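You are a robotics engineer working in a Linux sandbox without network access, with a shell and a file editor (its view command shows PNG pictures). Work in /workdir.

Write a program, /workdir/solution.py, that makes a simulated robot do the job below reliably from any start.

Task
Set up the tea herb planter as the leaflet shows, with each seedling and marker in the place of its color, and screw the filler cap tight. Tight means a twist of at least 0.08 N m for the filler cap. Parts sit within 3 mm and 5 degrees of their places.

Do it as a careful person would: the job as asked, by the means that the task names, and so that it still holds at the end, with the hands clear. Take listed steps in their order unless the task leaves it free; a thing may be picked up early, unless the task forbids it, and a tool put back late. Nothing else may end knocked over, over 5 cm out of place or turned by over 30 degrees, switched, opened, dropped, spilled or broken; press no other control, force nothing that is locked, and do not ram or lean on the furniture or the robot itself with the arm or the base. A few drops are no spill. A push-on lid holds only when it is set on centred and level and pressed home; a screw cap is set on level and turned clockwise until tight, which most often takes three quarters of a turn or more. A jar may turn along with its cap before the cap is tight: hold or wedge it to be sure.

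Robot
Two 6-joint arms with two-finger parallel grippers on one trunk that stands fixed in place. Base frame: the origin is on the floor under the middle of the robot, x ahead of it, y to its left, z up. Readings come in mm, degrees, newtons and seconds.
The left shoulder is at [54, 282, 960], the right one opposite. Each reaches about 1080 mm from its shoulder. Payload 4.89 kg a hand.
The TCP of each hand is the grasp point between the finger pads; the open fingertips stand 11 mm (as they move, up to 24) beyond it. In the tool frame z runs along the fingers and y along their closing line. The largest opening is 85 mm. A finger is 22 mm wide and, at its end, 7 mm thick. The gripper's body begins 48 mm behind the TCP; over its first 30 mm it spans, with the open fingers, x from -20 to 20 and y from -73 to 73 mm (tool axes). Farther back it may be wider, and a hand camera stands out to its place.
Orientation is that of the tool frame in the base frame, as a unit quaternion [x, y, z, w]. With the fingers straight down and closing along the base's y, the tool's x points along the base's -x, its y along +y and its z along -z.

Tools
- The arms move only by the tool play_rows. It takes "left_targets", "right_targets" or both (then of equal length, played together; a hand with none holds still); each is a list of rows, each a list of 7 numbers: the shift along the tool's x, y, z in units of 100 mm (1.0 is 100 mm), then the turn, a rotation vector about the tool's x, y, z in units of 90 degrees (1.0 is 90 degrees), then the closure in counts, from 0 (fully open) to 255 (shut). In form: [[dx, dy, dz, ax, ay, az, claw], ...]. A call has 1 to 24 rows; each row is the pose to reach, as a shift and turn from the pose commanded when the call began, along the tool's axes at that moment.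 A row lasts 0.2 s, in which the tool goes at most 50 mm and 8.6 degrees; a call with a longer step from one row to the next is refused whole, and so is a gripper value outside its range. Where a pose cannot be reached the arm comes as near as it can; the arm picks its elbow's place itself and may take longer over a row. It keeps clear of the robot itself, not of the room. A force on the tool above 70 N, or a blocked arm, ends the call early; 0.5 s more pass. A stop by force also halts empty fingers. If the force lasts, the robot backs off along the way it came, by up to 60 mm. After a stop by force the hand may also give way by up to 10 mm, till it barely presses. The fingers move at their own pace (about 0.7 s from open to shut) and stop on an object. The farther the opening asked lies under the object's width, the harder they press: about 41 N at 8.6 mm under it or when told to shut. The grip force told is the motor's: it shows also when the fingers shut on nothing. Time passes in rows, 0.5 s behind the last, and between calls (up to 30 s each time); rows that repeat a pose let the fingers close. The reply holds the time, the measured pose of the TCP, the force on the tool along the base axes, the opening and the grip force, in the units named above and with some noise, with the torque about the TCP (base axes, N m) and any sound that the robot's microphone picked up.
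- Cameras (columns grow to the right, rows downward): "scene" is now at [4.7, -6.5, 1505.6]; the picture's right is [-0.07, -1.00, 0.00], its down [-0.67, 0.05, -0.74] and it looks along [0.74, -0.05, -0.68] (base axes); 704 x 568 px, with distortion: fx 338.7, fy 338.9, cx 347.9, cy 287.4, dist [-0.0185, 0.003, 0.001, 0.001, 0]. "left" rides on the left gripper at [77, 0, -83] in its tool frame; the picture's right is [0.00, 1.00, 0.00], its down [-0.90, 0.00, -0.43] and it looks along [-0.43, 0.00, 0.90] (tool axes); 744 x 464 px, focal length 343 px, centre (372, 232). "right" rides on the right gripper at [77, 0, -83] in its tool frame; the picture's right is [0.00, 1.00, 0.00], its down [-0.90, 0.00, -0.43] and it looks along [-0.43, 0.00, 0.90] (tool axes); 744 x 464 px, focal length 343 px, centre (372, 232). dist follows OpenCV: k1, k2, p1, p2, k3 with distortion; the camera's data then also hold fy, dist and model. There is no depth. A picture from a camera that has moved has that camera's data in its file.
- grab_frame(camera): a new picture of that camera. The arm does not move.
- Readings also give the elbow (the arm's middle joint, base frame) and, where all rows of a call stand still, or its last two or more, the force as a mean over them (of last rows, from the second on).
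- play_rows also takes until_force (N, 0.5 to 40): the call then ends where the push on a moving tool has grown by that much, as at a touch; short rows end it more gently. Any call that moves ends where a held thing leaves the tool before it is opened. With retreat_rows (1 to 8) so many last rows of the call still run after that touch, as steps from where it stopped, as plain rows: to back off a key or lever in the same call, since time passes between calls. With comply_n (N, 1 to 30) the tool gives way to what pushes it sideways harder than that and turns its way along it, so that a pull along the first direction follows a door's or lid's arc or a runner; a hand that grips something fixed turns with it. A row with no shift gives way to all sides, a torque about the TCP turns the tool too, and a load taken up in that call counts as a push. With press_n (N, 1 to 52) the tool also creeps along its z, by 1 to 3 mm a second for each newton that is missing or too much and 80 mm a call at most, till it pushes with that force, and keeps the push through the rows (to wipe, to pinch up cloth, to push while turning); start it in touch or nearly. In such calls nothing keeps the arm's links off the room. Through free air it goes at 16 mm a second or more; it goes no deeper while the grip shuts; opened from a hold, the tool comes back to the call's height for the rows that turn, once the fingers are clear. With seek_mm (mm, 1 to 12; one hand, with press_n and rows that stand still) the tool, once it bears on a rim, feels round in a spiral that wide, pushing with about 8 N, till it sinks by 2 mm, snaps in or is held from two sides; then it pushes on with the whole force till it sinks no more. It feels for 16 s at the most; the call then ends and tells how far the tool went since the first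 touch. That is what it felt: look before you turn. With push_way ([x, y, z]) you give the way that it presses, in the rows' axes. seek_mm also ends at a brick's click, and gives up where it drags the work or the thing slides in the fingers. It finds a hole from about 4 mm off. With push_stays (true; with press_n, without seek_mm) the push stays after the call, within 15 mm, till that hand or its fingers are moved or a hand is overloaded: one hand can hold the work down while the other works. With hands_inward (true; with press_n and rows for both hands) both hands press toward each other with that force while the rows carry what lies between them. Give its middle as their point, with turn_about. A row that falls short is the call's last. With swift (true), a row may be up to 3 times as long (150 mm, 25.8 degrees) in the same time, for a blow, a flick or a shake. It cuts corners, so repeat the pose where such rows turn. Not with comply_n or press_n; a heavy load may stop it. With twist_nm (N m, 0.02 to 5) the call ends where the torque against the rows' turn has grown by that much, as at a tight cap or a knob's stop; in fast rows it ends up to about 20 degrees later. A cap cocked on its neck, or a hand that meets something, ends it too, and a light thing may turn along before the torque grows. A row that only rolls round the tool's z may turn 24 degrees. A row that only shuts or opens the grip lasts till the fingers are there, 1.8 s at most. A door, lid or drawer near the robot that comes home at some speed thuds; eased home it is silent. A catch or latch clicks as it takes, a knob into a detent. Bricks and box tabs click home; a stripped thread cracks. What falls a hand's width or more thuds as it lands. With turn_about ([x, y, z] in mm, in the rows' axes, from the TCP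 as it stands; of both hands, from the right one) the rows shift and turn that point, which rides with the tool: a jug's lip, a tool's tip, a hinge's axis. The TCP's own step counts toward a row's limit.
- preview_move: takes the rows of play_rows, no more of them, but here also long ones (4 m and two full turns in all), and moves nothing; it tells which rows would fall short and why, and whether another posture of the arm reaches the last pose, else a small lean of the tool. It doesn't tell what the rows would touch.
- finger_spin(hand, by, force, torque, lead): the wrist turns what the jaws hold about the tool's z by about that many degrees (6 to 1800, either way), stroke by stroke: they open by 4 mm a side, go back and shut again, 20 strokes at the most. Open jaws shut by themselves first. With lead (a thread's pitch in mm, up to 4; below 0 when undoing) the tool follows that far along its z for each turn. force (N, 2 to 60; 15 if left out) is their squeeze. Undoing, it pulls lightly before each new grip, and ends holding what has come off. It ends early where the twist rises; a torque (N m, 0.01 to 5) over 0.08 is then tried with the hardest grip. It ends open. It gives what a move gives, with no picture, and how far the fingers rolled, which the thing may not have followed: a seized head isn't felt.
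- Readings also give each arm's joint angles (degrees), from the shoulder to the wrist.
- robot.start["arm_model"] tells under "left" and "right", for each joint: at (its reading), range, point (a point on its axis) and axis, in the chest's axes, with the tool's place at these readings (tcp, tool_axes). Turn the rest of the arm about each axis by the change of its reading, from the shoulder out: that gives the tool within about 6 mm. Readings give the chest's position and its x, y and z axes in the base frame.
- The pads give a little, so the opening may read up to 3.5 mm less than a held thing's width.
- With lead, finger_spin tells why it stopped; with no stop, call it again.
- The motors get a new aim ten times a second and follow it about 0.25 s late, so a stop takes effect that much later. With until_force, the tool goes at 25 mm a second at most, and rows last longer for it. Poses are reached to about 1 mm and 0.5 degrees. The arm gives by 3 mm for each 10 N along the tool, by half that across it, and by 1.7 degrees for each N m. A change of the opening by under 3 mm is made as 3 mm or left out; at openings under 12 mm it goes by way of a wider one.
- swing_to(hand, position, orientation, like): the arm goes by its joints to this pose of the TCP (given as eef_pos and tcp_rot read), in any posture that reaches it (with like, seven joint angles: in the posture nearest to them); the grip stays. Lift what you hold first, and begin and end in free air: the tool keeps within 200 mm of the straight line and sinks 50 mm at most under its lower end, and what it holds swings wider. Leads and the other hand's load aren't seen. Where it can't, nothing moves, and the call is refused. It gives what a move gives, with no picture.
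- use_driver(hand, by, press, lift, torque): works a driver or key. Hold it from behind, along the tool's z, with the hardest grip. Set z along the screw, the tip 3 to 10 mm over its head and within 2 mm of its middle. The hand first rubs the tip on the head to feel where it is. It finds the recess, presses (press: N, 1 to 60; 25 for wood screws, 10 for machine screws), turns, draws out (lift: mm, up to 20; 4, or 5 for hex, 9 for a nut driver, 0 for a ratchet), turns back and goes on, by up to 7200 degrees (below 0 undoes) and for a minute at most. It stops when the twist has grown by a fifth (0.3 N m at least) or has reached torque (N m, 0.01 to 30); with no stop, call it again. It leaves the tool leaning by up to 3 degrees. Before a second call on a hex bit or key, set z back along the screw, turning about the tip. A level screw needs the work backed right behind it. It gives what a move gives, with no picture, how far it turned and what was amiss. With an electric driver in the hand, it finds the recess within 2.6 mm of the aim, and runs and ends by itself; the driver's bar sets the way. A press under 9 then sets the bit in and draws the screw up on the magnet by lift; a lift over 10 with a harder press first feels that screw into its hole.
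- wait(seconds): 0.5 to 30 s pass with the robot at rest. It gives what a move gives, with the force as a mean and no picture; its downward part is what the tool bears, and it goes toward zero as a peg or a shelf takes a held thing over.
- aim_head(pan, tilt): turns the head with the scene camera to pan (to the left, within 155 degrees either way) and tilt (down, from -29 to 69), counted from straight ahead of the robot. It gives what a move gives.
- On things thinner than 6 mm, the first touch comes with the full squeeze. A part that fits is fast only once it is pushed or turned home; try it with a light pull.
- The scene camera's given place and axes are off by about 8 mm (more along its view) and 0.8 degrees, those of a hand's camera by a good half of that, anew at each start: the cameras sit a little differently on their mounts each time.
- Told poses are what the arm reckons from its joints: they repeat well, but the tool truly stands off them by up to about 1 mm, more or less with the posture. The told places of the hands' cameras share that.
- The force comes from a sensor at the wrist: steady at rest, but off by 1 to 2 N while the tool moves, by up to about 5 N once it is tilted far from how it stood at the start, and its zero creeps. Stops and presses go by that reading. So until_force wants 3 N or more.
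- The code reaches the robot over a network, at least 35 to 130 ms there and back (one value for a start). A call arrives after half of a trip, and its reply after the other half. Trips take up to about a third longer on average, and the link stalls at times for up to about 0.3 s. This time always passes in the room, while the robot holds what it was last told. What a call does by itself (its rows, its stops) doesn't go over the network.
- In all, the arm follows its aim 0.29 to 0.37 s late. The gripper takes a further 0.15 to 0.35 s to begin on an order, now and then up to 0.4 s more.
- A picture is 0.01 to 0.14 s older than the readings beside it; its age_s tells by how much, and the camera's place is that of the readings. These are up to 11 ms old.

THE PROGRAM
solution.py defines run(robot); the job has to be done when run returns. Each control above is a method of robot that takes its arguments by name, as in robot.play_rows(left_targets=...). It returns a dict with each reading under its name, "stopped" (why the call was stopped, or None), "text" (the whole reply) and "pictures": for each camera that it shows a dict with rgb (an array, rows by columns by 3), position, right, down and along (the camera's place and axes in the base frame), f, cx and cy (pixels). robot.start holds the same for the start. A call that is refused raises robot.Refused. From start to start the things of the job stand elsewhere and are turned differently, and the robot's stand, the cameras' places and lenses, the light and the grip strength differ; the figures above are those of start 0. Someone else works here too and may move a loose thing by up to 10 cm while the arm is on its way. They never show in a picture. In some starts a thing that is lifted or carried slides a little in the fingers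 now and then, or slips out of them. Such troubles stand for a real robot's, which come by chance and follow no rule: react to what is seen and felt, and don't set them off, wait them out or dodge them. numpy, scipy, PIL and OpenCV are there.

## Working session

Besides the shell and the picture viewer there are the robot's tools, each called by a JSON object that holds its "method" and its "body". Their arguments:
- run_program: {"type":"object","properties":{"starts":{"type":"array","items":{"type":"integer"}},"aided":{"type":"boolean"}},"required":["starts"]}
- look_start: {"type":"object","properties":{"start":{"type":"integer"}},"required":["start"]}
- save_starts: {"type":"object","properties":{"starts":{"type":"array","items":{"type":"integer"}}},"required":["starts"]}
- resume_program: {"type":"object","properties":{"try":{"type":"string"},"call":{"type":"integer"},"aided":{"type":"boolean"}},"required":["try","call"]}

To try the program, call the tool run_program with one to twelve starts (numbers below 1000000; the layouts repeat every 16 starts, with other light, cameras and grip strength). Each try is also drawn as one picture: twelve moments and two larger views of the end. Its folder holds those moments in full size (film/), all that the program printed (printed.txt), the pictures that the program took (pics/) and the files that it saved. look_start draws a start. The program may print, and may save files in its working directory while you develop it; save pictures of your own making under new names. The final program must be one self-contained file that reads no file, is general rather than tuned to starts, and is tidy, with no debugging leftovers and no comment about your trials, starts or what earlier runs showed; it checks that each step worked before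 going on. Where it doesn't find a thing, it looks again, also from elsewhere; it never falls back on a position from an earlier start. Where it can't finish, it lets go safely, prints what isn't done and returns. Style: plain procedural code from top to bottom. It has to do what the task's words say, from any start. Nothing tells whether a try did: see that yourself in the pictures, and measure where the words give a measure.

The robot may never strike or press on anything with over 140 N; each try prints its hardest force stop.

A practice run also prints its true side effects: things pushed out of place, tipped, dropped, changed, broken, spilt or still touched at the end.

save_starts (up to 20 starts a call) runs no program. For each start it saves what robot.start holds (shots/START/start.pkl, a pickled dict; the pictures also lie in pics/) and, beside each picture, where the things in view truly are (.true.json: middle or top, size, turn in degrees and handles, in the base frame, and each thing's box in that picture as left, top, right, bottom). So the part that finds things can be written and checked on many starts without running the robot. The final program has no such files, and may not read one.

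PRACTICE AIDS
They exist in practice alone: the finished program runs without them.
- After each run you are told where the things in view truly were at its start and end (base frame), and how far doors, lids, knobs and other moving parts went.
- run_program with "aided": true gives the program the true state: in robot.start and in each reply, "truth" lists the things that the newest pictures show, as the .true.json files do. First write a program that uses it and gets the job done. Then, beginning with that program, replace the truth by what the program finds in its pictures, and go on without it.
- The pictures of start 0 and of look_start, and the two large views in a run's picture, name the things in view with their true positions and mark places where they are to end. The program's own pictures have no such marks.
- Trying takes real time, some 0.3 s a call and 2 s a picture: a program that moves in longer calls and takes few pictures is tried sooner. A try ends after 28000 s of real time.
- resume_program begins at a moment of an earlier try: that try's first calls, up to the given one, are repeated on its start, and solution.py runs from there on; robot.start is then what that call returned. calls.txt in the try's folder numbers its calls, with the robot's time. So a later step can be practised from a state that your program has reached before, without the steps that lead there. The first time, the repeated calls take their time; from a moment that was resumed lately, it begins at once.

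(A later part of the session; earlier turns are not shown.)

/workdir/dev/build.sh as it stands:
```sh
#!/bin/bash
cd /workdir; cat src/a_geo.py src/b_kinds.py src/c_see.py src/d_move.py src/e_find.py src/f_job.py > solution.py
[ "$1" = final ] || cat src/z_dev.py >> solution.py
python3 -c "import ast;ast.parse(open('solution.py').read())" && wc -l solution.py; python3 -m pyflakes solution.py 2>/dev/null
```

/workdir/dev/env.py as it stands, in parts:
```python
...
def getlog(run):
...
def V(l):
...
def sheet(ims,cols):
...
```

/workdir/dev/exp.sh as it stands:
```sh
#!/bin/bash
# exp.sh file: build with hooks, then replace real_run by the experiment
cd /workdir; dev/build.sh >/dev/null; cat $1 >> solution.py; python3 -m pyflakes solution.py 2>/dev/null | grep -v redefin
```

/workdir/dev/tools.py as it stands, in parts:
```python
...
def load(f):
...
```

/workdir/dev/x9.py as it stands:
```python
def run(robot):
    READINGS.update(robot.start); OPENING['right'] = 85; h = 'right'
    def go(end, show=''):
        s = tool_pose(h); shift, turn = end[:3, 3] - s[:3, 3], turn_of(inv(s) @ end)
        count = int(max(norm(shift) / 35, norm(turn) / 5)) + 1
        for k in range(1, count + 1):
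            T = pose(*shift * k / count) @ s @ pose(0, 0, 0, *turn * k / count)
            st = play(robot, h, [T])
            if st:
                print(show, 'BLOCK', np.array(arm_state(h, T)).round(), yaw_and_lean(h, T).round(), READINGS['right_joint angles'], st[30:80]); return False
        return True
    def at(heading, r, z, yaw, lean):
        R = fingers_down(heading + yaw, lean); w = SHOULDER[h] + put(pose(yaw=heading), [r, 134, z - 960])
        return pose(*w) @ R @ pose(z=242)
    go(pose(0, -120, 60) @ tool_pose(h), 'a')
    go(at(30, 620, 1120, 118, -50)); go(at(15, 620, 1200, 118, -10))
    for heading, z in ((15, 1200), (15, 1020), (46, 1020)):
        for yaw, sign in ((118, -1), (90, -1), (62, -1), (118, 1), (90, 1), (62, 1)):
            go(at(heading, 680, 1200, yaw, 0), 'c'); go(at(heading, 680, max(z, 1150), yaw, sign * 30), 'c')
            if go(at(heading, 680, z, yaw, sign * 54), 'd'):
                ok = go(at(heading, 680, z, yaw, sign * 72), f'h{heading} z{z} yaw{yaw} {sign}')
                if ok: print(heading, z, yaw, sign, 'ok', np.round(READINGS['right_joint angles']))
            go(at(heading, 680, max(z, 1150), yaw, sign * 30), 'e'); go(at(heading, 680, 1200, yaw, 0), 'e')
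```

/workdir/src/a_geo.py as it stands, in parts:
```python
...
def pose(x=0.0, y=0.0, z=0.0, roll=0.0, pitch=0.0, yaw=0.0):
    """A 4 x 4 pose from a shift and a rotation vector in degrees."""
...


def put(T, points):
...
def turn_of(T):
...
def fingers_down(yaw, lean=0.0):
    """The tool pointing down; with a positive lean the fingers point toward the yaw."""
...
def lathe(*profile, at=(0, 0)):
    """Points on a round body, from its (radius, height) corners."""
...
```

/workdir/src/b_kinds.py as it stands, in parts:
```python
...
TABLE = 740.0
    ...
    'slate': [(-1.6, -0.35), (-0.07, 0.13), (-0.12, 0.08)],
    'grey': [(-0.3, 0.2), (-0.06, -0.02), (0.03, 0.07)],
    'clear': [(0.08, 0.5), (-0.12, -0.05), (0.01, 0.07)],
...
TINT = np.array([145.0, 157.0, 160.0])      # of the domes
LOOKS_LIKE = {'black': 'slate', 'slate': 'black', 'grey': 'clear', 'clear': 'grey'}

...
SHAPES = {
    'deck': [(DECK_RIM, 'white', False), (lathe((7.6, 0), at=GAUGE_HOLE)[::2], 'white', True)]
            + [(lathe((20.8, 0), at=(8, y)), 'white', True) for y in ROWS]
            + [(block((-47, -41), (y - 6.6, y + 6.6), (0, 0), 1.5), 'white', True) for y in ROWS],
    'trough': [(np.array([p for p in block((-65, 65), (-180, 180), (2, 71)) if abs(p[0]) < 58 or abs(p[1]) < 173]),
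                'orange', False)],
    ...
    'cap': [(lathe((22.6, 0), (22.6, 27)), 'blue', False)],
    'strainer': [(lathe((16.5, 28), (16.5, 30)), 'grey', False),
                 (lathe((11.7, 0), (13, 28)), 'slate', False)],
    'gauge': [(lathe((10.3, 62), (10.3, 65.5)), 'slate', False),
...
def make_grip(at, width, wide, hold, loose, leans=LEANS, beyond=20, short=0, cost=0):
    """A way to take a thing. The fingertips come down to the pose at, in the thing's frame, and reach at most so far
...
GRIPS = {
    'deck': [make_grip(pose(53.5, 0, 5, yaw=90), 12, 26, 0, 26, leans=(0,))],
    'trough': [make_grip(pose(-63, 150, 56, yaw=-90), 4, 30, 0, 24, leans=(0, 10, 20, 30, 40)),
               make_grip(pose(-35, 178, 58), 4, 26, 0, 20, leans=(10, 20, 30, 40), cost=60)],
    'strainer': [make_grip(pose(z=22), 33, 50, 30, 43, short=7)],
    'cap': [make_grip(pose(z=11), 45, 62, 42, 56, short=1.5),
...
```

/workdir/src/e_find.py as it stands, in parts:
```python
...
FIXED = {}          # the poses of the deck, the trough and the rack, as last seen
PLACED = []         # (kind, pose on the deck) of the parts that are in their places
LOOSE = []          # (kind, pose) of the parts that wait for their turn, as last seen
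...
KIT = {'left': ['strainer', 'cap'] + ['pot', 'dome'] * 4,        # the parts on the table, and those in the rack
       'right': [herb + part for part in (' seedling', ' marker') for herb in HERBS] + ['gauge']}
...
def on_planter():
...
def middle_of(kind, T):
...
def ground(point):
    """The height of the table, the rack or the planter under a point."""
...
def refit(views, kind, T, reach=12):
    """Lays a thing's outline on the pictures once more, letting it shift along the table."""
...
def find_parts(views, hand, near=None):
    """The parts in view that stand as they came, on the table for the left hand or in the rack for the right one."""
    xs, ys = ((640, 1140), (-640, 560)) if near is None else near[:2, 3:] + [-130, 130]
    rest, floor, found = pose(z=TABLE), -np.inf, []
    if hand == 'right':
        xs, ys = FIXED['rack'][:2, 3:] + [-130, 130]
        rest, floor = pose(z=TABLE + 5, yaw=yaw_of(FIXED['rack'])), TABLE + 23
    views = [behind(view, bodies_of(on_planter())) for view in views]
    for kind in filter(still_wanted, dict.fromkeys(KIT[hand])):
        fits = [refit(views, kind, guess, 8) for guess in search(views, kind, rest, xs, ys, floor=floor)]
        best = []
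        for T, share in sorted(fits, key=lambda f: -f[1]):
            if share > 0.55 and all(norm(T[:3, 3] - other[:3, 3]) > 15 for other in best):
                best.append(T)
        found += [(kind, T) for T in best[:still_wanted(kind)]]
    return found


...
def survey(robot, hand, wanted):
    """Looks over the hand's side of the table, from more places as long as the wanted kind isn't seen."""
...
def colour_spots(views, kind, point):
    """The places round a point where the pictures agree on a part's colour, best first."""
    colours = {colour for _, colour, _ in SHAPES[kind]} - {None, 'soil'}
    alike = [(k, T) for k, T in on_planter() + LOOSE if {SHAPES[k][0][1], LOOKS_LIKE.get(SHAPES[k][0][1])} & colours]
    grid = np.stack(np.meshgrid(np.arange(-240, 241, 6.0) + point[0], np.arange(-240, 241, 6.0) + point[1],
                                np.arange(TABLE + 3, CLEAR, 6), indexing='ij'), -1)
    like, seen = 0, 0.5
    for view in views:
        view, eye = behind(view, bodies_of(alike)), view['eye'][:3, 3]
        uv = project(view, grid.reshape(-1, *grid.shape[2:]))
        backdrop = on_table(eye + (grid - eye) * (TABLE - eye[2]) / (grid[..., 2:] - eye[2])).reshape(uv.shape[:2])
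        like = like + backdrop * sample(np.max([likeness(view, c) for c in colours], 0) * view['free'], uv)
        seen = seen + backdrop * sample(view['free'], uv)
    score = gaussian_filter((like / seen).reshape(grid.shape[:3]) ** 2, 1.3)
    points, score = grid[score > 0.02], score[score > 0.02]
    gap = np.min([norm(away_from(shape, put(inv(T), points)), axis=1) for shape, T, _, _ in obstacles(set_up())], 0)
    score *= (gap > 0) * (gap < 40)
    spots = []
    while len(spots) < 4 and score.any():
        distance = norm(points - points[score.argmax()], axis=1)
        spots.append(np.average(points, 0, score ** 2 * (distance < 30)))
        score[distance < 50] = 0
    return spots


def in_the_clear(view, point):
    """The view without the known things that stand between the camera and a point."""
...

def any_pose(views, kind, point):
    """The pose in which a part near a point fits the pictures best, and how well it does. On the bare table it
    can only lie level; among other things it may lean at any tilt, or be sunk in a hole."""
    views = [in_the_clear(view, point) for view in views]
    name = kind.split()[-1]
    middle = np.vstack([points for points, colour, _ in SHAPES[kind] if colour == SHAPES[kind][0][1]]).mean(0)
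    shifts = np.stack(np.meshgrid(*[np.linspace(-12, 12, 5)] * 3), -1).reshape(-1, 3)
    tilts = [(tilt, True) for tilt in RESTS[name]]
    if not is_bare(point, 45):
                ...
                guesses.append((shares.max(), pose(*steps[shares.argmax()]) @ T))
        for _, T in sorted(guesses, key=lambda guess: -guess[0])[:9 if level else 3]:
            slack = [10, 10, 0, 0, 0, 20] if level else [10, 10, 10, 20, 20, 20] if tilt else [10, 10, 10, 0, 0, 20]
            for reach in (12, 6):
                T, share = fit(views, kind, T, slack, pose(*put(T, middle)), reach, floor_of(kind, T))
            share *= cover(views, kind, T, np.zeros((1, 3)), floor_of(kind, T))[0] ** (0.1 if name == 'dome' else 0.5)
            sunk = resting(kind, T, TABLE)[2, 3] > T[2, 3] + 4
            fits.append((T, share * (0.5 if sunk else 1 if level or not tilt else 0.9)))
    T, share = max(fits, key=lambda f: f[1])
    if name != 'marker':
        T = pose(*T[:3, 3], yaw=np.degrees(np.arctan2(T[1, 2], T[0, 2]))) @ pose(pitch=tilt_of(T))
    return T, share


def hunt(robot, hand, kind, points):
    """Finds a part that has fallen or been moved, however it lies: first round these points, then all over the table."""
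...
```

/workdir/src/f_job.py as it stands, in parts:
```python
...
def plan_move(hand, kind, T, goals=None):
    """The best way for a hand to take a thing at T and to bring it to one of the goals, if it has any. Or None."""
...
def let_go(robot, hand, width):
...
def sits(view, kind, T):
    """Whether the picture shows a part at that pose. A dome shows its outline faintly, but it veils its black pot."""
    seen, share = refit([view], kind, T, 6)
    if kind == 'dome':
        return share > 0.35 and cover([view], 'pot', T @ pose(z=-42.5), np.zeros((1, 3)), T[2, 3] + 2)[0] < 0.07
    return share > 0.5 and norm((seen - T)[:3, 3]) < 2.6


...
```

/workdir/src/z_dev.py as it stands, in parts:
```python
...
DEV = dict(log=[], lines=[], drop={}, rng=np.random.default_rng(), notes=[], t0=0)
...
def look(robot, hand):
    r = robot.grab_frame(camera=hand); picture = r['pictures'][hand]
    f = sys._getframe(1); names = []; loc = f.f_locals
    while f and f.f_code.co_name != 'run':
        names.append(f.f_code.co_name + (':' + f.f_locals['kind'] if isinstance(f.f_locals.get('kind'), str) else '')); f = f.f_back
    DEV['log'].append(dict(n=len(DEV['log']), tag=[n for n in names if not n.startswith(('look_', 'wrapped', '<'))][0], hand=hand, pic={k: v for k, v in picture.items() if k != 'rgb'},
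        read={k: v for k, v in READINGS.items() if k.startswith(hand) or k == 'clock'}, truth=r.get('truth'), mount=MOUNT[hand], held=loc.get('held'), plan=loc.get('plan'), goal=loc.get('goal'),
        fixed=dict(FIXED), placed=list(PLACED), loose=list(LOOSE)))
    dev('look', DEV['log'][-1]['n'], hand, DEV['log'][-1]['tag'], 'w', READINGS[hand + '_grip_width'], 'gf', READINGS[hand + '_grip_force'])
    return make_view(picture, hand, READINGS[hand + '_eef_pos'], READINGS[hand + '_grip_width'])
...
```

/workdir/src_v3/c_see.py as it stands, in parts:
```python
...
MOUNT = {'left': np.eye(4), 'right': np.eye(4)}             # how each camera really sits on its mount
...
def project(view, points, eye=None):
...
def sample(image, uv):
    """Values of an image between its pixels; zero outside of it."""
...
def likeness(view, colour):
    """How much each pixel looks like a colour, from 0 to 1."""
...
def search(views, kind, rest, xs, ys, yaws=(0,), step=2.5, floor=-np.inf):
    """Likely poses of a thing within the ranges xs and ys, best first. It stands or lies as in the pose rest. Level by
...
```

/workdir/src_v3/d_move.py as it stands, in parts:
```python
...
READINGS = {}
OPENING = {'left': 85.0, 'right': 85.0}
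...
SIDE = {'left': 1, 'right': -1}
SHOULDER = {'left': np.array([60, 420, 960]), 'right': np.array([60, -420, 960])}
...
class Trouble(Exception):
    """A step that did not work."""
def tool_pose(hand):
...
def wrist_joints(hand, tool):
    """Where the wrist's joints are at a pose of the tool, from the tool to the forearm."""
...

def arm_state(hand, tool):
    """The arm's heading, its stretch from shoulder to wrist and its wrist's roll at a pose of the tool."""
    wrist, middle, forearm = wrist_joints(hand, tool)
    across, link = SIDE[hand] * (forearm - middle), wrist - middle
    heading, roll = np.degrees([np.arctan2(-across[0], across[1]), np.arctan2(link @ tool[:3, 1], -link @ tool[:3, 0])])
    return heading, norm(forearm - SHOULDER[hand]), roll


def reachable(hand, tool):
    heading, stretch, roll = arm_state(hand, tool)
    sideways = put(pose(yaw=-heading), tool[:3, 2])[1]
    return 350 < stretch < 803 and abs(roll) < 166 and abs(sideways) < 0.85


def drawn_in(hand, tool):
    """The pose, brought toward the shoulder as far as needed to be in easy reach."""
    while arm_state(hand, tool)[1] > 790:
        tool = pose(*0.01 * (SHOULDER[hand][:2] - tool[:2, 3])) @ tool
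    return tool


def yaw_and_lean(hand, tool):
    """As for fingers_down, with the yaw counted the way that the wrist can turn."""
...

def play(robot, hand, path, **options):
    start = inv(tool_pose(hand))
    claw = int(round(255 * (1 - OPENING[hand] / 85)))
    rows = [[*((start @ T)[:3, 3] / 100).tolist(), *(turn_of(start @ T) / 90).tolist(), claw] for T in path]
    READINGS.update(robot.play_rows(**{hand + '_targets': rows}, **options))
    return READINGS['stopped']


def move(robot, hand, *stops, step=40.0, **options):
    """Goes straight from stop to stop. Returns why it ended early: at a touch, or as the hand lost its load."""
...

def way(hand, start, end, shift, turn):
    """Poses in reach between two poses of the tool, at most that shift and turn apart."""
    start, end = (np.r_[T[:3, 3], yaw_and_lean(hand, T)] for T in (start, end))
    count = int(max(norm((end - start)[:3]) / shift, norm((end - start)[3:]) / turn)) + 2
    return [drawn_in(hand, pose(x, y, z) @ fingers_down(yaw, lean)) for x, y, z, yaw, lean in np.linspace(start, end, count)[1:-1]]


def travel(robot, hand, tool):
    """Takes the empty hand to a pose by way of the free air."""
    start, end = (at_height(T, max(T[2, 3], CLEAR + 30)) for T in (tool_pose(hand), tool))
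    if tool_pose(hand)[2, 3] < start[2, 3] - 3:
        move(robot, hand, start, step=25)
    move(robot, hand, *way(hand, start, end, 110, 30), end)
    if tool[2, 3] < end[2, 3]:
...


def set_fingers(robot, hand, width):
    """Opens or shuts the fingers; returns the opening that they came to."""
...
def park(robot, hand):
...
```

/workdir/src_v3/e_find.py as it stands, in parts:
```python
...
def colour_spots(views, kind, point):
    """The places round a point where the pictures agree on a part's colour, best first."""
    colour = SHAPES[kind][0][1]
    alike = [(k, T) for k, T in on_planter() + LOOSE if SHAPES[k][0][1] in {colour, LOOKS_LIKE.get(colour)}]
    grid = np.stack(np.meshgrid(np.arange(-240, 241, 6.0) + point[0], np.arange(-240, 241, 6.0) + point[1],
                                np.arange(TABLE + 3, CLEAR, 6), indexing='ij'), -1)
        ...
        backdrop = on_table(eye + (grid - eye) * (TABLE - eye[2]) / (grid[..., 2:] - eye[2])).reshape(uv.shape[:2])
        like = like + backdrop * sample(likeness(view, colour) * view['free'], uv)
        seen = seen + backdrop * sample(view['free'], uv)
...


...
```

```bash
cd /workdir; python3 - <<'E'
s=open('dev/x9.py').read()
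s=s.replace("            if st:\n","            if st or norm(turn_of(inv(T) @ tool_pose(h))) > 2:\n                st = st or ' ' * 30 + 'short'\n")
s=s.replace("((15, 1200), (15, 1020), (46, 1020))","((15, 1020), (46, 1020))")
open('dev/x9.py','w').write(s)
E
dev/exp.sh dev/x9.py
```

```text
(no output)
```

{"method": "resume_program", "body": {"try": "037_start36", "call": 714}}

```text
start 36: the program ran to its end; ended at 2151 s after 476 calls; force stops 0; side effects: none; picture: runs/041_start36/film.png
truly, at the start (base frame, mm): planter trough middle [964.0, -69.0, 776.0], turned -101.0 degrees; planter deck middle [751.0, -72.0, 758.0], turned -85.0 degrees; filler strainer middle [799.0, 328.0, 760.0], turned -92.0 degrees; net pot middle [701.0, 175.0, 766.0], turned -85.0 degrees; net pot middle [716.0, 280.0, 766.0], turned -74.0 degrees; net pot middle [783.0, 176.0, 766.0], turned -57.0 degrees; net pot middle [831.0, 257.0, 766.0], turned -89.0 degrees; mint seedling middle [849.0, -341.0, 784.0], turned -100.0 degrees; chamomile seedling middle [738.0, -322.0, 784.0], turned -100.0 degrees; lavender seedling middle [904.0, -351.0, 784.0], turned -100.0 degrees; hibiscus seedling middle [794.0, -332.0, 784.0], turned -100.0 degrees; seedling dome middle [901.0, 199.0, 763.0], turned -96.0 degrees; seedling dome middle [905.0, 273.0, 763.0], turned -86.0 degrees; seedling dome middle [1006.0, 172.0, 763.0], turned -78.0 degrees; seedling dome middle [1030.0, 265.0, 763.0], turned -56.0 degrees; mint marker middle [783.0, -394.0, 767.0], turned -100.0 degrees
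truly, at the end (base frame, mm): planter trough middle [765.0, -71.0, 776.0], turned -85.0 degrees; planter deck middle [765.0, -70.0, 822.0], turned -85.0 degrees; filler strainer middle [853.0, 113.0, 755.0], turned -106.0 degrees; net pot middle [773.0, -70.0, 807.0], turned -110.0 degrees; net pot middle [762.0, 67.0, 807.0], turned -114.0 degrees; net pot middle [779.0, -139.0, 807.0], turned -82.0 degrees; net pot middle [767.0, -2.0, 807.0], turned -128.0 degrees; mint seedling middle [933.0, -111.0, 755.0], turned -72.0 degrees; chamomile seedling middle [716.0, 186.0, 754.0], turned 67.0 degrees; hibiscus seedling middle [794.0, -332.0, 784.0], turned -100.0 degrees; seedling dome middle [901.0, 199.0, 763.0], turned -96.0 degrees; seedling dome middle [1030.0, 265.0, 763.0], turned -56.0 degrees; mint marker middle [783.0, -394.0, 767.0], turned -100.0 degrees; lavender marker middle [728.0, -384.0, 767.0], turned -100.0 degrees; filler cap middle [801.0, -206.0, 836.0], turned -95.0 degrees
15 1020 118 -1 ok [  15.   54.    0.   81.  189.  147. -150.]
h15 z1020 yaw90 -1 BLOCK [ 15. 584. -89.] [105. -63.] [15.2, 41.7, 0.0, 88.9, 130.2, 150.8, -89.5] short
15 1020 62 -1 ok [ 15.  40.   0.  77.  62. 147. -30.]
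15 1020 118 1 ok [  15.   40.    0.   77.   62.   33. -150.]
15 1020 90 1 ok [ 15.  42.   0.  89. 130.  18. -91.]
15 1020 62 1 ok [ 15.  54.   0.  81. 190.  33. -30.]
46 1020 118 -1 ok [  46.   54.    0.   81.  189.  147. -150.]
h46 z1020 yaw90 -1 BLOCK [ 46. 583. -90.] [136. -67.] [46.3, 41.7, 0.0, 89.0, 130.5, 151.2, -89.5] short
46 1020 62 -1 ok [ 46.  40.   0.  77.  62. 147. -30.]
46 1020 118 1 ok [  46.   41.    0.   77.   62.   33. -150.]
46 1020 90 1 ok [ 46.  42.   0.  89. 132.  18. -90.]
46 1020 62 1 ok [ 46.  54.   0.  81. 190.  33. -30.]
```

```bash
cd /workdir; python3 - <<'E'
p='src/d_move.py'; s=open(p).read()
old=s[s.index("def arm_state(hand, tool):"):s.index("def drawn_in(")]
new='''def arm_state(hand, tool):
    """The arm's heading, its stretch from shoulder to wrist, and its wrist's roll and sideways bend at a pose."""
    wrist, middle, forearm = wrist_joints(hand, tool)
    across, link = SIDE[hand] * (forearm - middle) / 134, wrist - middle
    heading = np.degrees(np.arctan2(-across[0], across[1]))
    roll = np.degrees(np.arctan2(link @ tool[:3, 1], -link @ tool[:3, 0]))
    return heading, norm(forearm - SHOULDER[hand]), roll, np.degrees(np.arcsin(across @ tool[:3, 2]))


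def reachable(hand, tool):
    _, stretch, roll, bend = arm_state(hand, tool)
    return 350 < stretch < 803 and abs(roll) < 166 and abs(bend) < 55


'''
s=s.replace(old,new)
s=s.replace('''def play(robot, hand, path, **options):
    start = inv(tool_pose(hand))
''','''def play(robot, hand, path, **options):
    """Plays poses as rows, unless they bring the wrist to a limit, where the arm would swing into another posture."""
    if (np.abs([arm_state(hand, T)[2:] for T in path]) > [173, 59]).any():
        raise Trouble(f'the {hand} wrist does not turn that far')
    start = inv(tool_pose(hand))
''')
old=s[s.index("def way(hand"):s.index("def travel(")]
new='''def way(hand, start, end, shift, turn):
    """Poses in easy reach between two poses of the tool, about that shift and turn apart."""
    start, end = (np.r_[T[:3, 3], yaw_and_lean(hand, T)] for T in (start, end))
    count = int(max(norm((end - start)[:3]) / shift, norm((end - start)[3:]) / turn)) + 2
    poses = []
    for x, y, z, yaw, lean in np.linspace(start, end, count)[1:-1]:
        while abs(arm_state(hand, pose(x, y, z) @ fingers_down(yaw, lean))[3]) > 50:
            lean *= 0.98
        poses.append(drawn_in(hand, pose(x, y, z) @ fingers_down(yaw, lean)))
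    return poses


'''
s=s.replace(old,new); open(p,'w').write(s)
E
cat > dev/t29.py <<'E'
# random pairs of reachable poses: does the way between them keep the wrist within its limits?
exec(open('/workdir/dev/env.py').read())
rng=np.random.default_rng(0); worst=[]
def rnd(h):
    while True:
        T=pose(rng.uniform(680,1080),rng.uniform(-520,480),918)@fingers_down(rng.uniform(-180,180),rng.uniform(-95,95))
        if reachable(h,T): return T
for n in range(1500):
    h=('left','right')[n%2]; a,b=rnd(h),rnd(h); path=[a]
    for stop in way(h,a,b,*((110,30),(20,6))[n%4//2])+[b]:
        s=path[-1]; shift,turn=stop[:3,3]-s[:3,3],turn_of(inv(s)@stop); count=int(max(norm(shift)/40,norm(turn)/7.5))+1
        path+=[pose(*shift*k/count)@s@pose(0,0,0,*turn*k/count) for k in range(1,count+1)]
    st=np.array([arm_state(h,T) for T in path]); worst.append([*abs(st).max(0),st[:,1].min(),abs(np.diff(st[:,2])).max()])
w=np.array(worst); print(np.quantile(w,[0,.5,.99,.997,1],axis=0))
E
python3 dev/t29.py; python3 - <<'E'
exec(open('/workdir/dev/env.py').read())
ims=[]
for r in ('037_start32','037_start35','037_start36','033_start22'):
    L=getlog(r); hs=[l for l in L if l['tag']=='hunt:strainer']; k=0
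    for l in hs:
        tr=[t for t in l['truth'] or [] if 'strainer' in t['name']]
        if not tr or tr[0]['tilt']<30: continue
        v=V(l); uv=project(v,np.array([tr[0]['centre']]))[0]
        if not (40<uv[0]<700 and 40<uv[1]<420) or v['free'][int(uv[1]),int(uv[0])]<1: continue
        k+=1
        if k>5: break
        p=np.array([t[int(uv[1])-6:int(uv[1])+7:3,int(uv[0])-6:int(uv[0])+7:3].ravel() for t in v['tones']])
        print(r,l['n'],tr[0]['tilt'],np.quantile(p,[.1,.5,.9],axis=1).T.round(2).tolist())
        ims.append(cv2.resize(cv2.getRectSubPix(v['raw'],(100,100),tuple(map(float,uv))),None,fx=2,fy=2))
sheet(ims,10)
E
```

```text
[[  0.7 466.4   0.6   1.  355.7   0.1]
 [ 19.5 760.6 116.7  35.5 609.    6.4]
 [ 45.5 801.7 165.1  54.7 773.5  12.8]
 [ 48.3 802.5 165.7  55.3 782.   13.6]
 [ 51.6 802.8 166.   58.3 785.5  14.6]]
037_start32 26 80 [[-0.87, -0.76, -0.27], [-0.04, -0.04, -0.02], [0.03, 0.05, 0.05]]
037_start32 27 80 [[-0.82, -0.67, -0.32], [-0.05, -0.03, -0.02], [0.03, 0.05, 0.06]]
037_start32 28 80 [[-0.18, -0.09, -0.05], [-0.05, -0.04, -0.03], [0.04, 0.05, 0.05]]
037_start32 29 80 [[-1.0, -0.83, -0.54], [-0.05, -0.03, -0.02], [0.03, 0.04, 0.05]]
037_start32 30 80 [[-0.75, -0.62, -0.34], [-0.07, -0.05, -0.04], [0.03, 0.04, 0.06]]
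037_start35 30 80 [[-0.56, -0.15, 0.01], [-0.04, -0.04, -0.03], [0.06, 0.06, 0.07]]
037_start35 32 80 [[-0.04, 0.06, 0.11], [-0.04, -0.04, -0.03], [0.05, 0.06, 0.06]]
037_start35 33 80 [[-0.47, -0.12, 0.03], [-0.06, -0.05, -0.05], [0.06, 0.06, 0.07]]
037_start35 34 80 [[-0.58, -0.45, 0.06], [-0.07, -0.06, -0.05], [0.06, 0.08, 0.08]]
037_start35 35 80 [[0.04, 0.1, 0.13], [-0.05, -0.05, -0.05], [0.06, 0.06, 0.06]]
037_start36 26 80 [[-0.81, -0.44, 0.65], [-0.04, -0.01, 0.04], [-0.08, 0.05, 0.07]]
037_start36 27 80 [[-0.09, 0.05, 0.13], [-0.05, -0.04, -0.02], [0.05, 0.06, 0.07]]
037_start36 28 80 [[-0.13, 0.03, 0.1], [-0.03, -0.03, -0.01], [0.03, 0.04, 0.05]]
037_start36 29 80 [[-0.81, -0.47, 0.02], [-0.04, -0.03, -0.01], [0.04, 0.05, 0.07]]
037_start36 30 80 [[-0.07, 0.05, 0.11], [-0.06, -0.04, -0.04], [0.06, 0.06, 0.07]]
033_start22 27 80 [[-0.8, -0.52, -0.1], [-0.05, -0.04, -0.03], [0.05, 0.06, 0.07]]
033_start22 28 80 [[-0.23, -0.04, 0.06], [-0.04, -0.03, -0.03], [0.04, 0.04, 0.05]]
033_start22 29 80 [[-0.82, -0.49, -0.01], [-0.04, -0.03, -0.02], [0.04, 0.05, 0.07]]
033_start22 30 80 [[-0.54, -0.23, -0.07], [-0.04, -0.03, -0.02], [0.04, 0.05, 0.06]]
033_start22 31 80 [[-0.17, -0.04, 0.03], [-0.05, -0.04, -0.03], [0.04, 0.04, 0.05]]
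```

View /workdir/v/a.png

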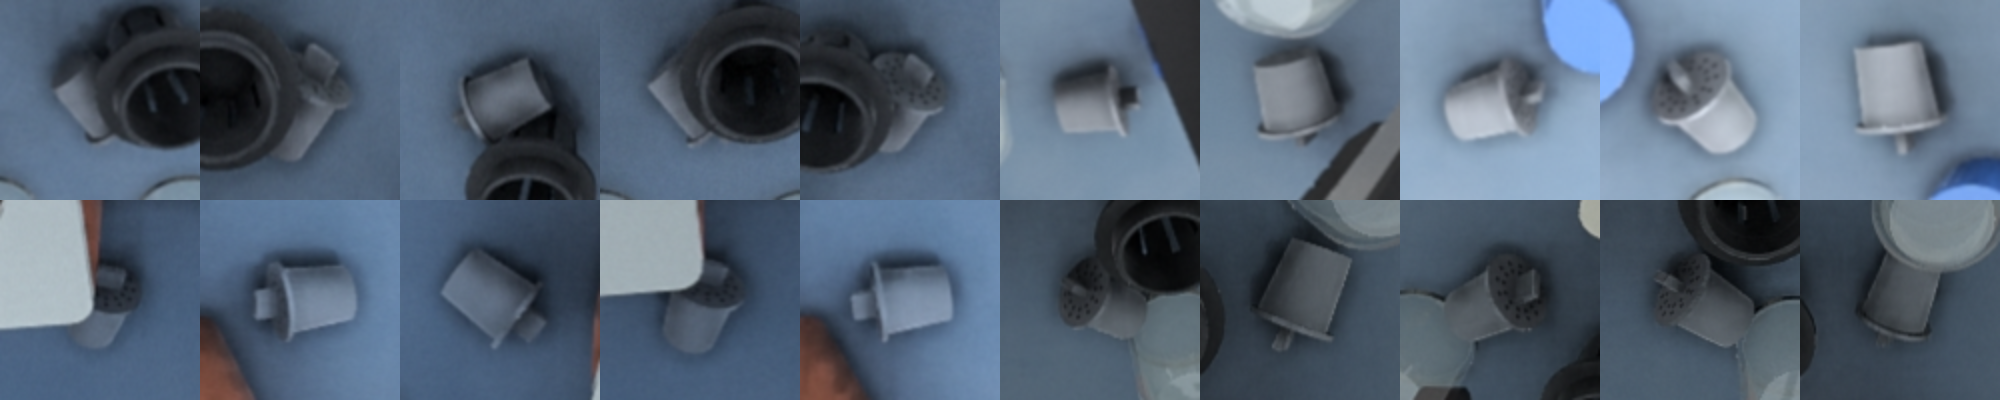

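```bash
cd /workdir; python3 - <<'E'
p='src/b_kinds.py'; s=open(p).read()
s=s.replace("'grey': [(-0.3, 0.2), (-0.06, -0.02), (0.03, 0.07)],","'grey': [(-0.75, 0.2), (-0.06, -0.025), (0.035, 0.07)],")
s=s.replace("""    'strainer': [(lathe((16.5, 28), (16.5, 30)), 'grey', False),
                 (lathe((11.7, 0), (13, 28)), 'slate', False)],""","""    'strainer': [(lathe((16.5, 28), (16.5, 30)), 'grey', False), (lathe((11.7, 0), (13, 28)), 'grey', False)],""")
s=s.replace("LOOKS_LIKE = {'black': 'slate', 'slate': 'black', 'grey': 'clear', 'clear': 'grey'}","NEUTRAL = {'black', 'slate', 'grey', 'clear'}      # colours that may be taken for one another")
open(p,'w').write(s)
p='src/e_find.py'; s=open(p).read()
s=s.replace("""    colours = {colour for _, colour, _ in SHAPES[kind]} - {None, 'soil'}
    alike = [(k, T) for k, T in on_planter() + LOOSE if {SHAPES[k][0][1], LOOKS_LIKE.get(SHAPES[k][0][1])} & colours]
""","""    colour = SHAPES[kind][0][1]
    alike = [(k, T) for k, T in on_planter() + LOOSE if SHAPES[k][0][1] in (NEUTRAL if colour in NEUTRAL else [colour])]
""")
s=s.replace("sample(np.max([likeness(view, c) for c in colours], 0) * view['free'], uv)","sample(likeness(view, colour) * view['free'], uv)")
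s=s.replace('''def any_pose(views, kind, point):''','''def cap_is_reversed(views, T):
    """Whether the cap's mouth is at the end where pose T has its top. A mouth is darker inside than at its rim."""
    vote = 0
    for view, (z, outward) in product(views, ((0, -1), (27, 1))):
        eye = put(inv(T), view['eye'][:3, 3]) - [0, 0, z]
        rings = project(view, put(T, [lathe((21, z)), lathe((13, z))]))
        rim, inside = sample(view['tones'][0], rings)
        hollow = np.mean((np.minimum(abs(rim - inside), 0.3) - 0.1) * sample(view['free'], rings).min(0))
        vote += outward * max(outward * eye[2] / norm(eye) - 0.15, 0) * hollow
    return vote > 0


def any_pose(views, kind, point):''')
s=s.replace("""    T, share = max(fits, key=lambda f: f[1])
    if name != 'marker':""","""    T, share = max(fits, key=lambda f: f[1])
    if name == 'cap' and cap_is_reversed(views, T):
        T = T @ pose(z=27, pitch=180)
    if name != 'marker':""")
open(p,'w').write(s)
p='src/f_job.py'; s=open(p).read()
s=s.replace("    return share > 0.5 and norm((seen - T)[:3, 3]) < 2.6\n","    return share > 0.5 and norm((seen - T)[:3, 3]) < (3.5 if kind == 'cap' else 2.6) and not (kind == 'cap' and cap_is_reversed([view], seen))\n")
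open(p,'w').write(s)
p='src/z_dev.py'; s=open(p).read()
s=s.replace("if not n.startswith(('look_', 'wrapped', '<'))][0]","if not n.startswith(('look_', 'wrapped', '<'))][0].replace('make_move', 'place:' + loc.get('plan', {}).get('kind', '') if isinstance(loc.get('plan'), dict) else '')")
open(p,'w').write(s)
E
cat > dev/t30.py <<'E'
# survey regression: first left survey of each run -> found parts vs. what the run had
exec(open('/workdir/dev/env.py').read())
for r in sum([sorted(glob.glob('runs/'+a+'*')) for a in sys.argv[1:]],[]):
    L=getlog(r); i=[l['n'] for l in L if l['tag']=='survey' and l['hand']=='left'][0]
    views=[V(L[i]),V(L[i+1])]; f=find_parts(views,'left'); was=[T for k,T in L[i+2]['loose'] if k=='strainer']
    st=[T for k,T in f if k=='strainer']
    sh=[(round(refit(views,'strainer',g,8)[1],2)) for g in search(views,'strainer',pose(z=TABLE),(640,1140),(-640,560))]
    cap=[cap_is_reversed([V(l)],refit([V(l)],'cap',l['goal'],6)[0]) for l in L if l['tag']=='place:cap']
    print(r[5:],len(f),[(a[:2,3]-b[:2,3]).round(1) for a in st for b in was],sorted(sh)[::-1][:3],cap)
E
(python3 dev/t30.py 036 028 > /tmp/a.txt 2>&1; python3 - >> /tmp/a.txt <<'E'
exec(open('/workdir/dev/env.py').read())
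for r in sorted(glob.glob('runs/036*')+glob.glob('runs/028*')):
    L=getlog(r); o=[]
    for l in L:
        if l['tag'] in('take:strainer','place:strainer'):
            T=l['plan']['start'] if l['tag'][0]=='t' else l['goal']; v=V(l); U,s=refit([in_the_clear(v,middle_of('strainer',T))] if l['tag'][0]=='t' else [v],'strainer',T,8); o.append(f"{l['tag'][0]} {s:.2f} {(U-T)[:2,3]}")
    print(r[5:],*o)
E
) & (python3 dev/t23.py 037_start32 strainer 26 29 32;python3 dev/t23.py 037_start35 strainer 30 33; python3 dev/t23.py 037_start36 strainer 26 29;  python3 dev/t23.py 033_start22 strainer 27 30; python3 dev/t23.py 037_start32,037_start35,033_start24 cap) 2>&1 | cut -c1-170; wait; cat /tmp/a.txt
```

```text
26 strainer 0.58 [800 232 752  80  43] d75 err 2 t80 | 0.46 [849 177 770  89 -38] d98 err 97 t80 9s
29 strainer 0.72 [799 232 752  80  45] d26 err 1 t80 | 0.48 [866 160 783 145 127] d93 err 90 t80 10s
32 strainer 0.69 [799 232 752  80  44] d104 err 1 t80 | 0.45 [872 160 768 120 139] d28 err 87 t80 8s
30 strainer 0.75 [1019  315  752   80  115] d163 err 1 t80 | 0.75 [1019  315  752   80  115] d200 err 1 t80 6s
33 strainer 0.74 [1018  315  752   80  116] d87 err 1 t80 | 0.06 [ 699  548  752   80 -172] d295 err 392 t80 4s
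26 strainer 0.81 [872 108 752  80 164] d47 err 1 t80 | 0.81 [872 108 752  80 164] d66 err 1 t80 10s
29 strainer 0.82 [872 108 752  80 164] d48 err 1 t80 | 0.81 [872 108 752  80 164] d26 err 1 t80 8s
27 strainer 0.76 [ 877  177  752   80 -129] d97 err 0 t80 | 0.34 [862 144 766 115  75] d80 err 3 t80 10s
30 strainer 0.79 [ 878  177  752   80 -130] d25 err 0 t80 | 0.11 [683  61 837  94  -5] d189 err 208 t80 6s
224 cap 0.73 [918  18 768 180   0] d75 | 0.73 [918  18 767 180   1] d115 7s
227 cap 0.78 [918  18 767 180   2] d85 | 0.77 [918  18 767 180  61] d51 4s
230 cap 0.74 [918  18 767 180  27] d56 | 0.74 [918  18 767 180 -18] d71 4s
235 cap 0.82 [739 376 763  90 -30] d16 | 0.82 [739 376 763  90 -30] d54 4s
240 cap 0.94 [744 380 740   0   0] d26 | 0.94 [744 380 740   0   0] d28 4s
245 cap 0.87 [748 389 763  90 151] d46 | 0.87 [748 389 763  90 151] d22 2s
250 cap 0.78 [741 401 767 180  48] d38 | 0.78 [741 401 767 180   3] d29 2s
255 cap 0.84 [715 407 763  90 -30] d17 | 0.83 [715 407 763  90 -30] d57 2s
260 cap 0.81 [740 401 767 180   4] d28 | 0.80 [740 401 767 180  22] d30 3s
87 cap 0.69 [ 805 -164  854  159 -104] d118 | 0.68 [ 805 -164  854  160 -104] d108 8s
90 cap 0.68 [ 805 -164  854  160 -105] d113 | 0.11 [ 872 -174  767   44 -143] d163 7s
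95 cap 0.93 [760 386 763  90 -89] d19 | 0.37 [749 379 763  90 -29] d57 1s
100 cap 0.86 [741 440 767 180 -24] d38 | 0.86 [741 440 767 180 -33] d38 2s
61 cap 0.94 [874  50 740   0   0] d51 | 0.94 [874  50 740   0   0] d41 7s
64 cap 0.94 [874  50 740   0   0] d72 | 0.92 [874  50 740   0   0] d46 7s
036_start200 10 [array([0.3, 0.7])] [np.float64(0.75), np.float64(0.61), np.float64(0.42)] [np.False_]
036_start201 10 [array([-0.1,  0. ])] [np.float64(0.81), np.float64(0.42), np.float64(0.4)] [np.False_]
036_start202 10 [array([0.1, 0.5])] [np.float64(0.79), np.float64(0.5), np.float64(0.47)] [np.False_]
036_start203 10 [array([-0. ,  0.2])] [np.float64(0.79), np.float64(0.46), np.float64(0.43)] [np.False_]
036_start204 10 [array([ -22.5, -276.6])] [np.float64(1.0), np.float64(0.88), np.float64(0.71)] [np.False_]
036_start205 10 [array([-0.1, -0.2])] [np.float64(0.83), np.float64(0.46), np.float64(0.41)] [np.False_]
036_start206 10 [array([-0. , -0.2])] [np.float64(0.82), np.float64(0.45), np.float64(0.45)] [np.False_]
036_start207 10 [array([ -44.6, -302.4])] [np.float64(0.95), np.float64(0.84), np.float64(0.44)] [np.False_]
028_start0 10 [array([-0.1, -0.2])] [np.float64(0.78), np.float64(0.74), np.float64(0.54)] [np.False_]
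028_start10 10 [array([0.1, 0.2])] [np.float64(0.83), np.float64(0.48), np.float64(0.45)] [np.False_]
028_start11 10 [array([-0. , -0.1])] [np.float64(0.75), np.float64(0.73), np.float64(0.62)] [np.False_]
028_start12 10 [array([-0.1, -0.1])] [np.float64(0.8), np.float64(0.49), np.float64(0.46)] [np.False_]
028_start14 10 [array([-0.1, -0.3])] [np.float64(0.8), np.float64(0.47), np.float64(0.45)] [np.False_]
028_start15 10 [array([-0.1, -0.1])] [np.float64(0.78), np.float64(0.5), np.float64(0.45)] [np.False_]
028_start2 10 [array([0. , 0.1])] [np.float64(0.88), np.float64(0.44), np.float64(0.43)] [np.False_]
028_start7 10 [array([-0.3, -0.1])] [np.float64(0.81), np.float64(0.49), np.float64(0.45)] [np.False_]
028_start0 t 0.82 [ 0.7 -0.1] p 0.91 [-0.   0.9]
028_start10 t 0.75 [0.3 0. ] p 0.98 [-0.1 -0.4]
028_start11 t 0.92 [ 0.2 -0.2] p 0.98 [-0.6  0.1]
028_start12 t 0.78 [0.4 0.5] p 1.00 [ 0.3 -0.2]
028_start14 t 0.71 [0.1 0.1] p 0.98 [ 0.5 -0.8]
028_start15 t 0.97 [-0.2 -0. ] p 0.93 [0.7 0.6]
028_start2 t 0.68 [0.6 0.9] p 1.00 [0.8 0.4]
028_start7 t 0.88 [ 0.1 -0.1] p 0.95 [0.7 0.9]
036_start200 t 0.92 [0.  0.1] p 1.00 [ 0.5 -0.9]
036_start201 t 0.87 [-0.  -0.1] t 0.93 [ 0.2 -0. ] p 0.90 [0.1 1.1]
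036_start202 t 0.83 [-0.2  0.4] p 1.00 [-0.  -0.1]
036_start203 t 0.86 [ 0.7 -0.2] p 0.98 [0.2 0.5]
036_start204 t 0.76 [-0.1 -0. ] p 0.95 [0.2 0.5]
036_start205 t 0.87 [-0.3  0.2] p 1.00 [ 1.5 -0. ]
036_start206 t 0.83 [-0.6 -0.3] p 0.95 [-0.5 -0.7]
036_start207 t 0.97 [0.4 0. ] p 1.00 [0.3 0.3]
```

```bash
cd /workdir; grep -h "sits cap" runs/036*/trace.txt runs/028*/trace.txt | cut -c20-80 | tr '\n' ';'; echo; python3 - <<'E'
p='src/e_find.py'; s=open(p).read()
s=s.replace("""        fits = [refit(views, kind, guess, 8) for guess in search(views, kind, rest, xs, ys, floor=floor)]
""","""        guesses = [T for T in search(views, kind, rest, xs, ys, floor=floor) if hand == 'right' or ground(T[:3, 3]) == TABLE]
        fits = [refit(views, kind, T, 8) for T in guesses]
""")
open(p,'w').write(s)
p='src/f_job.py'; s=open(p).read()
s=s.replace("    return share > 0.5 and norm((seen - T)[:3, 3]) < (3.5 if kind == 'cap' else 2.6) and not (kind == 'cap' and cap_is_reversed([view], seen))\n",
"    return share > 0.5 and norm((seen - T)[:3, 3]) < 2.6 and not (kind == 'cap' and cap_is_reversed([view], seen))\n")
open(p,'w').write(s)
s=open('dev/t30.py').read()
s=s.replace("(round(refit(views,'strainer',g,8)[1],2)) for g in search(views,'strainer',pose(z=TABLE),(640,1140),(-640,560))]","(float(round(refit(views,'strainer',g,8)[1],2))) for g in search(views,'strainer',pose(z=TABLE),(640,1140),(-640,560)) if ground(g[:3,3])==TABLE]")
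s=s.replace("""i=[l['n'] for l in L if l['tag']=='survey' and l['hand']=='left'][0]
""","""ii=[l['n'] for l in L if l['tag']=='survey' and l['hand']=='left']
    for i in ii[0],ii[2]:
""")
a,b=s.split("ii[0],ii[2]:\n"); s=a+"ii[0],ii[2]:\n"+''.join('    '+x+'\n' for x in b.splitlines())
open('dev/t30.py','w').write(s)
E
python3 dev/t30.py 036 028 033 | sed 's/array//g; s/np.False_/F/' | paste - - | cut -c1-200
cat > dev/restore.py <<'E'
def restore(robot, run, n):
    L = pickle.load(open(f'/workdir/runs/{run}/log.pkl', 'rb'))[:n + 1]
    for l in L: MOUNT[l['hand']] = l['mount']; OPENING[l['hand']] = round(l['read'][l['hand'] + '_grip_width'])
    FIXED.update(L[-1]['fixed']); PLACED[:] = L[-1]['placed']; LOOSE[:] = L[-1]['loose']; READINGS.update(robot.start)
    return L
E
cat dev/restore.py > dev/x9.py; cat >> dev/x9.py <<'E'
def real_run(robot):
    restore(robot, '037_start36', 195); OPENING['right'] = 85; KIT['left'].remove('strainer'); kind = 'yellow seedling'
    park(robot, 'right'); survey(robot, 'left', 'dome')
    hand, T = hunt(robot, 'left', kind, [np.array([716, 186, 755])])
    for z in (20, 27, 34):
        grip = make_grip(pose(z=z), 28, 44, 28, 40, leans=(90, -90, 105, -105))
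        GRIPS['seedling'] = [grip]
        plan = plan_move('left', kind, T); tool = plan['start'] @ plan['grasp']
        set_fingers(robot, 'left', 44); travel(robot, 'left', pose(z=55) @ tool); move(robot, 'left', tool, step=5, until_force=4); o = []
        for ask in np.arange(30, 24, -0.67):
            set_fingers(robot, 'left', 36); w = set_fingers(robot, 'left', ask); play(robot, 'left', [tool_pose('left')] * 3)
            o.append(f"{ask:.1f}:{READINGS['left_grip_width']}/{READINGS['left_grip_force']}")
            if READINGS['left_grip_force'] > 1.1: break
        print(z, *o)
        for dz in (10, 30):
            move(robot, 'left', pose(z=dz) @ tool, step=12); look(robot, 'left')
            print('  ', dz, READINGS['left_grip_force'], [(t['centre'], t['tilt']) for t in DEV['log'][-1]['truth'] if 'chamomile seed' in t['name']])
        move(robot, 'left', pose(z=1) @ tool, step=5); let_go(robot, 'left', 40)
        hand, T = hunt(robot, 'left', kind, [middle_of(kind, T)])
E
dev/exp.sh dev/x9.py
```

```text
ap share 0.86 moved [-0.8  0.3  0. ];ap share 0.86 moved [-0.6  0.1  0. ];ap share 0.85 moved [-0.8  0.1  0. ];ap share 0.92 moved [-0.7  0.2  0. ];ap share 0.88 moved [-0.6 -0.1  0. ];ap share 0.87 moved [-0.6 -0.1  0. ];ap share 0.90 moved [-0.8  0.   0. ];ap share 0.90 moved [-0.2 -0.4  0. ];ap share 0.97 moved [-2.   0.8  0. ];ap share 0.89 moved [-1.2  1.3  0. ];ap share 0.98 moved [-2.4  0.6  0. ];ap share 0.98 moved [-1.7 -0.3  0. ];ap share 0.97 moved [-2.3  0.1  0. ];ap share 0.93 moved [-2.8  0.7  0. ];ap share 1.00 moved [-2.9  0.2  0. ];ap share 0.94 moved [-2.5  0.6  0. ];
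036_start200 10 [([0.3, 0.7])] [0.75, 0.61, 0.42] [F]	036_start200 10 [] [0.79, 0.53, 0.51] [F]
036_start201 10 [([-0.1,  0. ])] [0.81, 0.42, 0.4] [F]	036_start201 10 [] [0.84, 0.45, 0.43] [F]
036_start202 10 [([0.1, 0.5])] [0.79, 0.5, 0.47] [F]	036_start202 10 [] [0.74, 0.51, 0.46] [F]
036_start203 10 [([-0. ,  0.2])] [0.79, 0.46, 0.43] [F]	036_start203 10 [] [0.71, 0.41, 0.39] [F]
036_start204 10 [([-0. , -0.1])] [0.88, 0.47, 0.43] [F]	036_start204 10 [] [0.86, 0.44, 0.41] [F]
036_start205 10 [([-0.1, -0.2])] [0.83, 0.46, 0.41] [F]	036_start205 10 [] [0.83, 0.42, 0.4] [F]
036_start206 10 [([-0. , -0.2])] [0.82, 0.45, 0.45] [F]	036_start206 10 [] [0.84, 0.49, 0.49] [F]
036_start207 10 [([-0.1, -0.1])] [0.84, 0.44, 0.44] [F]	036_start207 10 [] [0.82, 0.51, 0.44] [F]
028_start0 10 [([-0.1, -0.2])] [0.78, 0.48, 0.44] [F]	028_start0 10 [] [0.71, 0.43, 0.42] [F]
028_start10 10 [([0.1, 0.2])] [0.83, 0.48, 0.45] [F]	028_start10 10 [] [0.86, 0.49, 0.44] [F]
028_start11 10 [([-0. , -0.1])] [0.75, 0.52, 0.49] [F]	028_start11 10 [] [0.8, 0.47, 0.43] [F]
028_start12 10 [([-0.1, -0.1])] [0.8, 0.49, 0.46] [F]	028_start12 10 [] [0.73, 0.5, 0.49] [F]
028_start14 10 [([-0.1, -0.3])] [0.8, 0.47, 0.45] [F]	028_start14 10 [] [0.71, 0.45, 0.45] [F]
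028_start15 10 [([-0.1, -0.1])] [0.78, 0.5, 0.45] [F]	028_start15 10 [] [0.76, 0.5, 0.48] [F]
028_start2 10 [([0. , 0.1])] [0.88, 0.44, 0.43] [F]	028_start2 10 [] [0.83, 0.42, 0.41] [F]
028_start7 10 [([-0.3, -0.1])] [0.81, 0.49, 0.45] [F]	028_start7 10 [] [0.77, 0.56, 0.46] [F]
033_start17 10 [([-0.1, -0. ])] [0.82, 0.52, 0.5] []	033_start17 10 [] [0.8, 0.45, 0.45] []Traceback (most recent call last):
  File "/workdir/dev/t30.py", line 5, in <module>
    for i in ii[0],ii[2]:
             ~~^^^
IndexError: list index out of range
```

{"method": "resume_program", "body": {"try": "037_start36", "call": 714, "aided": true}}

```text
start 36: the program ran to its end; ended at 1961 s after 138 calls; force stops 0; side effects: none; picture: runs/042_start36/film.png
truly, at the start (base frame, mm): planter trough middle [964.0, -69.0, 776.0], turned -101.0 degrees; planter deck middle [751.0, -72.0, 758.0], turned -85.0 degrees; filler strainer middle [799.0, 328.0, 760.0], turned -92.0 degrees; net pot middle [701.0, 175.0, 766.0], turned -85.0 degrees; net pot middle [716.0, 280.0, 766.0], turned -74.0 degrees; net pot middle [783.0, 176.0, 766.0], turned -57.0 degrees; net pot middle [831.0, 257.0, 766.0], turned -89.0 degrees; mint seedling middle [849.0, -341.0, 784.0], turned -100.0 degrees; chamomile seedling middle [738.0, -322.0, 784.0], turned -100.0 degrees; lavender seedling middle [904.0, -351.0, 784.0], turned -100.0 degrees; hibiscus seedling middle [794.0, -332.0, 784.0], turned -100.0 degrees; seedling dome middle [901.0, 199.0, 763.0], turned -96.0 degrees; seedling dome middle [905.0, 273.0, 763.0], turned -86.0 degrees; seedling dome middle [1006.0, 172.0, 763.0], turned -78.0 degrees; seedling dome middle [1030.0, 265.0, 763.0], turned -56.0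 degrees; mint marker middle [783.0, -394.0, 767.0], turned -100.0 degrees
truly, at the end (base frame, mm): planter trough middle [765.0, -71.0, 776.0], turned -85.0 degrees; planter deck middle [765.0, -70.0, 822.0], turned -85.0 degrees; filler strainer middle [853.0, 113.0, 755.0], turned -106.0 degrees; net pot middle [773.0, -70.0, 807.0], turned -110.0 degrees; net pot middle [762.0, 67.0, 807.0], turned -114.0 degrees; net pot middle [779.0, -139.0, 807.0], turned -82.0 degrees; net pot middle [767.0, -2.0, 807.0], turned -128.0 degrees; mint seedling middle [933.0, -111.0, 755.0], turned -72.0 degrees; chamomile seedling middle [717.0, 186.0, 754.0], turned 66.0 degrees; lavender seedling middle [904.0, -351.0, 784.0], turned -100.0 degrees; hibiscus seedling middle [794.0, -332.0, 784.0], turned -100.0 degrees; seedling dome middle [901.0, 199.0, 763.0], turned -96.0 degrees; seedling dome middle [905.0, 273.0, 763.0], turned -87.0 degrees; seedling dome middle [1006.0, 172.0, 763.0], turned -78.0 degrees; seedling dome middle [1030.0, 265.0, 763.0], turned -56.0 degrees; mint marker middle [783.0, -394.0, 767.0], turned -100.0 degrees
20 30.0:29.9/0.1 29.3:29.2/0.2 28.7:29.2/0.6 28.0:28.4/0.5 27.3:27.7/0.8 26.6:27.4/2.1
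   10 1.0 [([716.0, 187.0, 764.0], 85)]
   30 1.3 [([717.0, 185.0, 784.0], 85)]
27 30.0:29.9/0.3 29.3:29.2/1.0 28.7:29.2/0.0 28.0:28.4/0.1 27.3:27.7/0.6 26.6:26.6/1.1 26.0:26.3/1.8
   10 1.1 [([717.0, 186.0, 764.0], 85)]
   30 1.4 [([717.0, 185.0, 784.0], 85)]
34 30.0:30.2/0.1 29.3:29.2/0.1 28.7:28.4/0.5 28.0:28.4/0.1 27.3:27.7/0.4 26.6:26.6/0.9 26.0:26.3/1.6
   10 1.5 [([717.0, 186.0, 763.0], 86)]
   30 1.7 [([716.0, 186.0, 784.0], 85)]
placed 5 cpu 16 1736s found yellow seedling [755 178 751 85 166]; 1801s found yellow seedling [755 177 751 85 166]; 1828s fell left [719.9, 186.7, 770.6]; 1892s found yellow seedling [756 176 751 85 166]; 1961s found yellow seedling [755 177 751 85 166]
```

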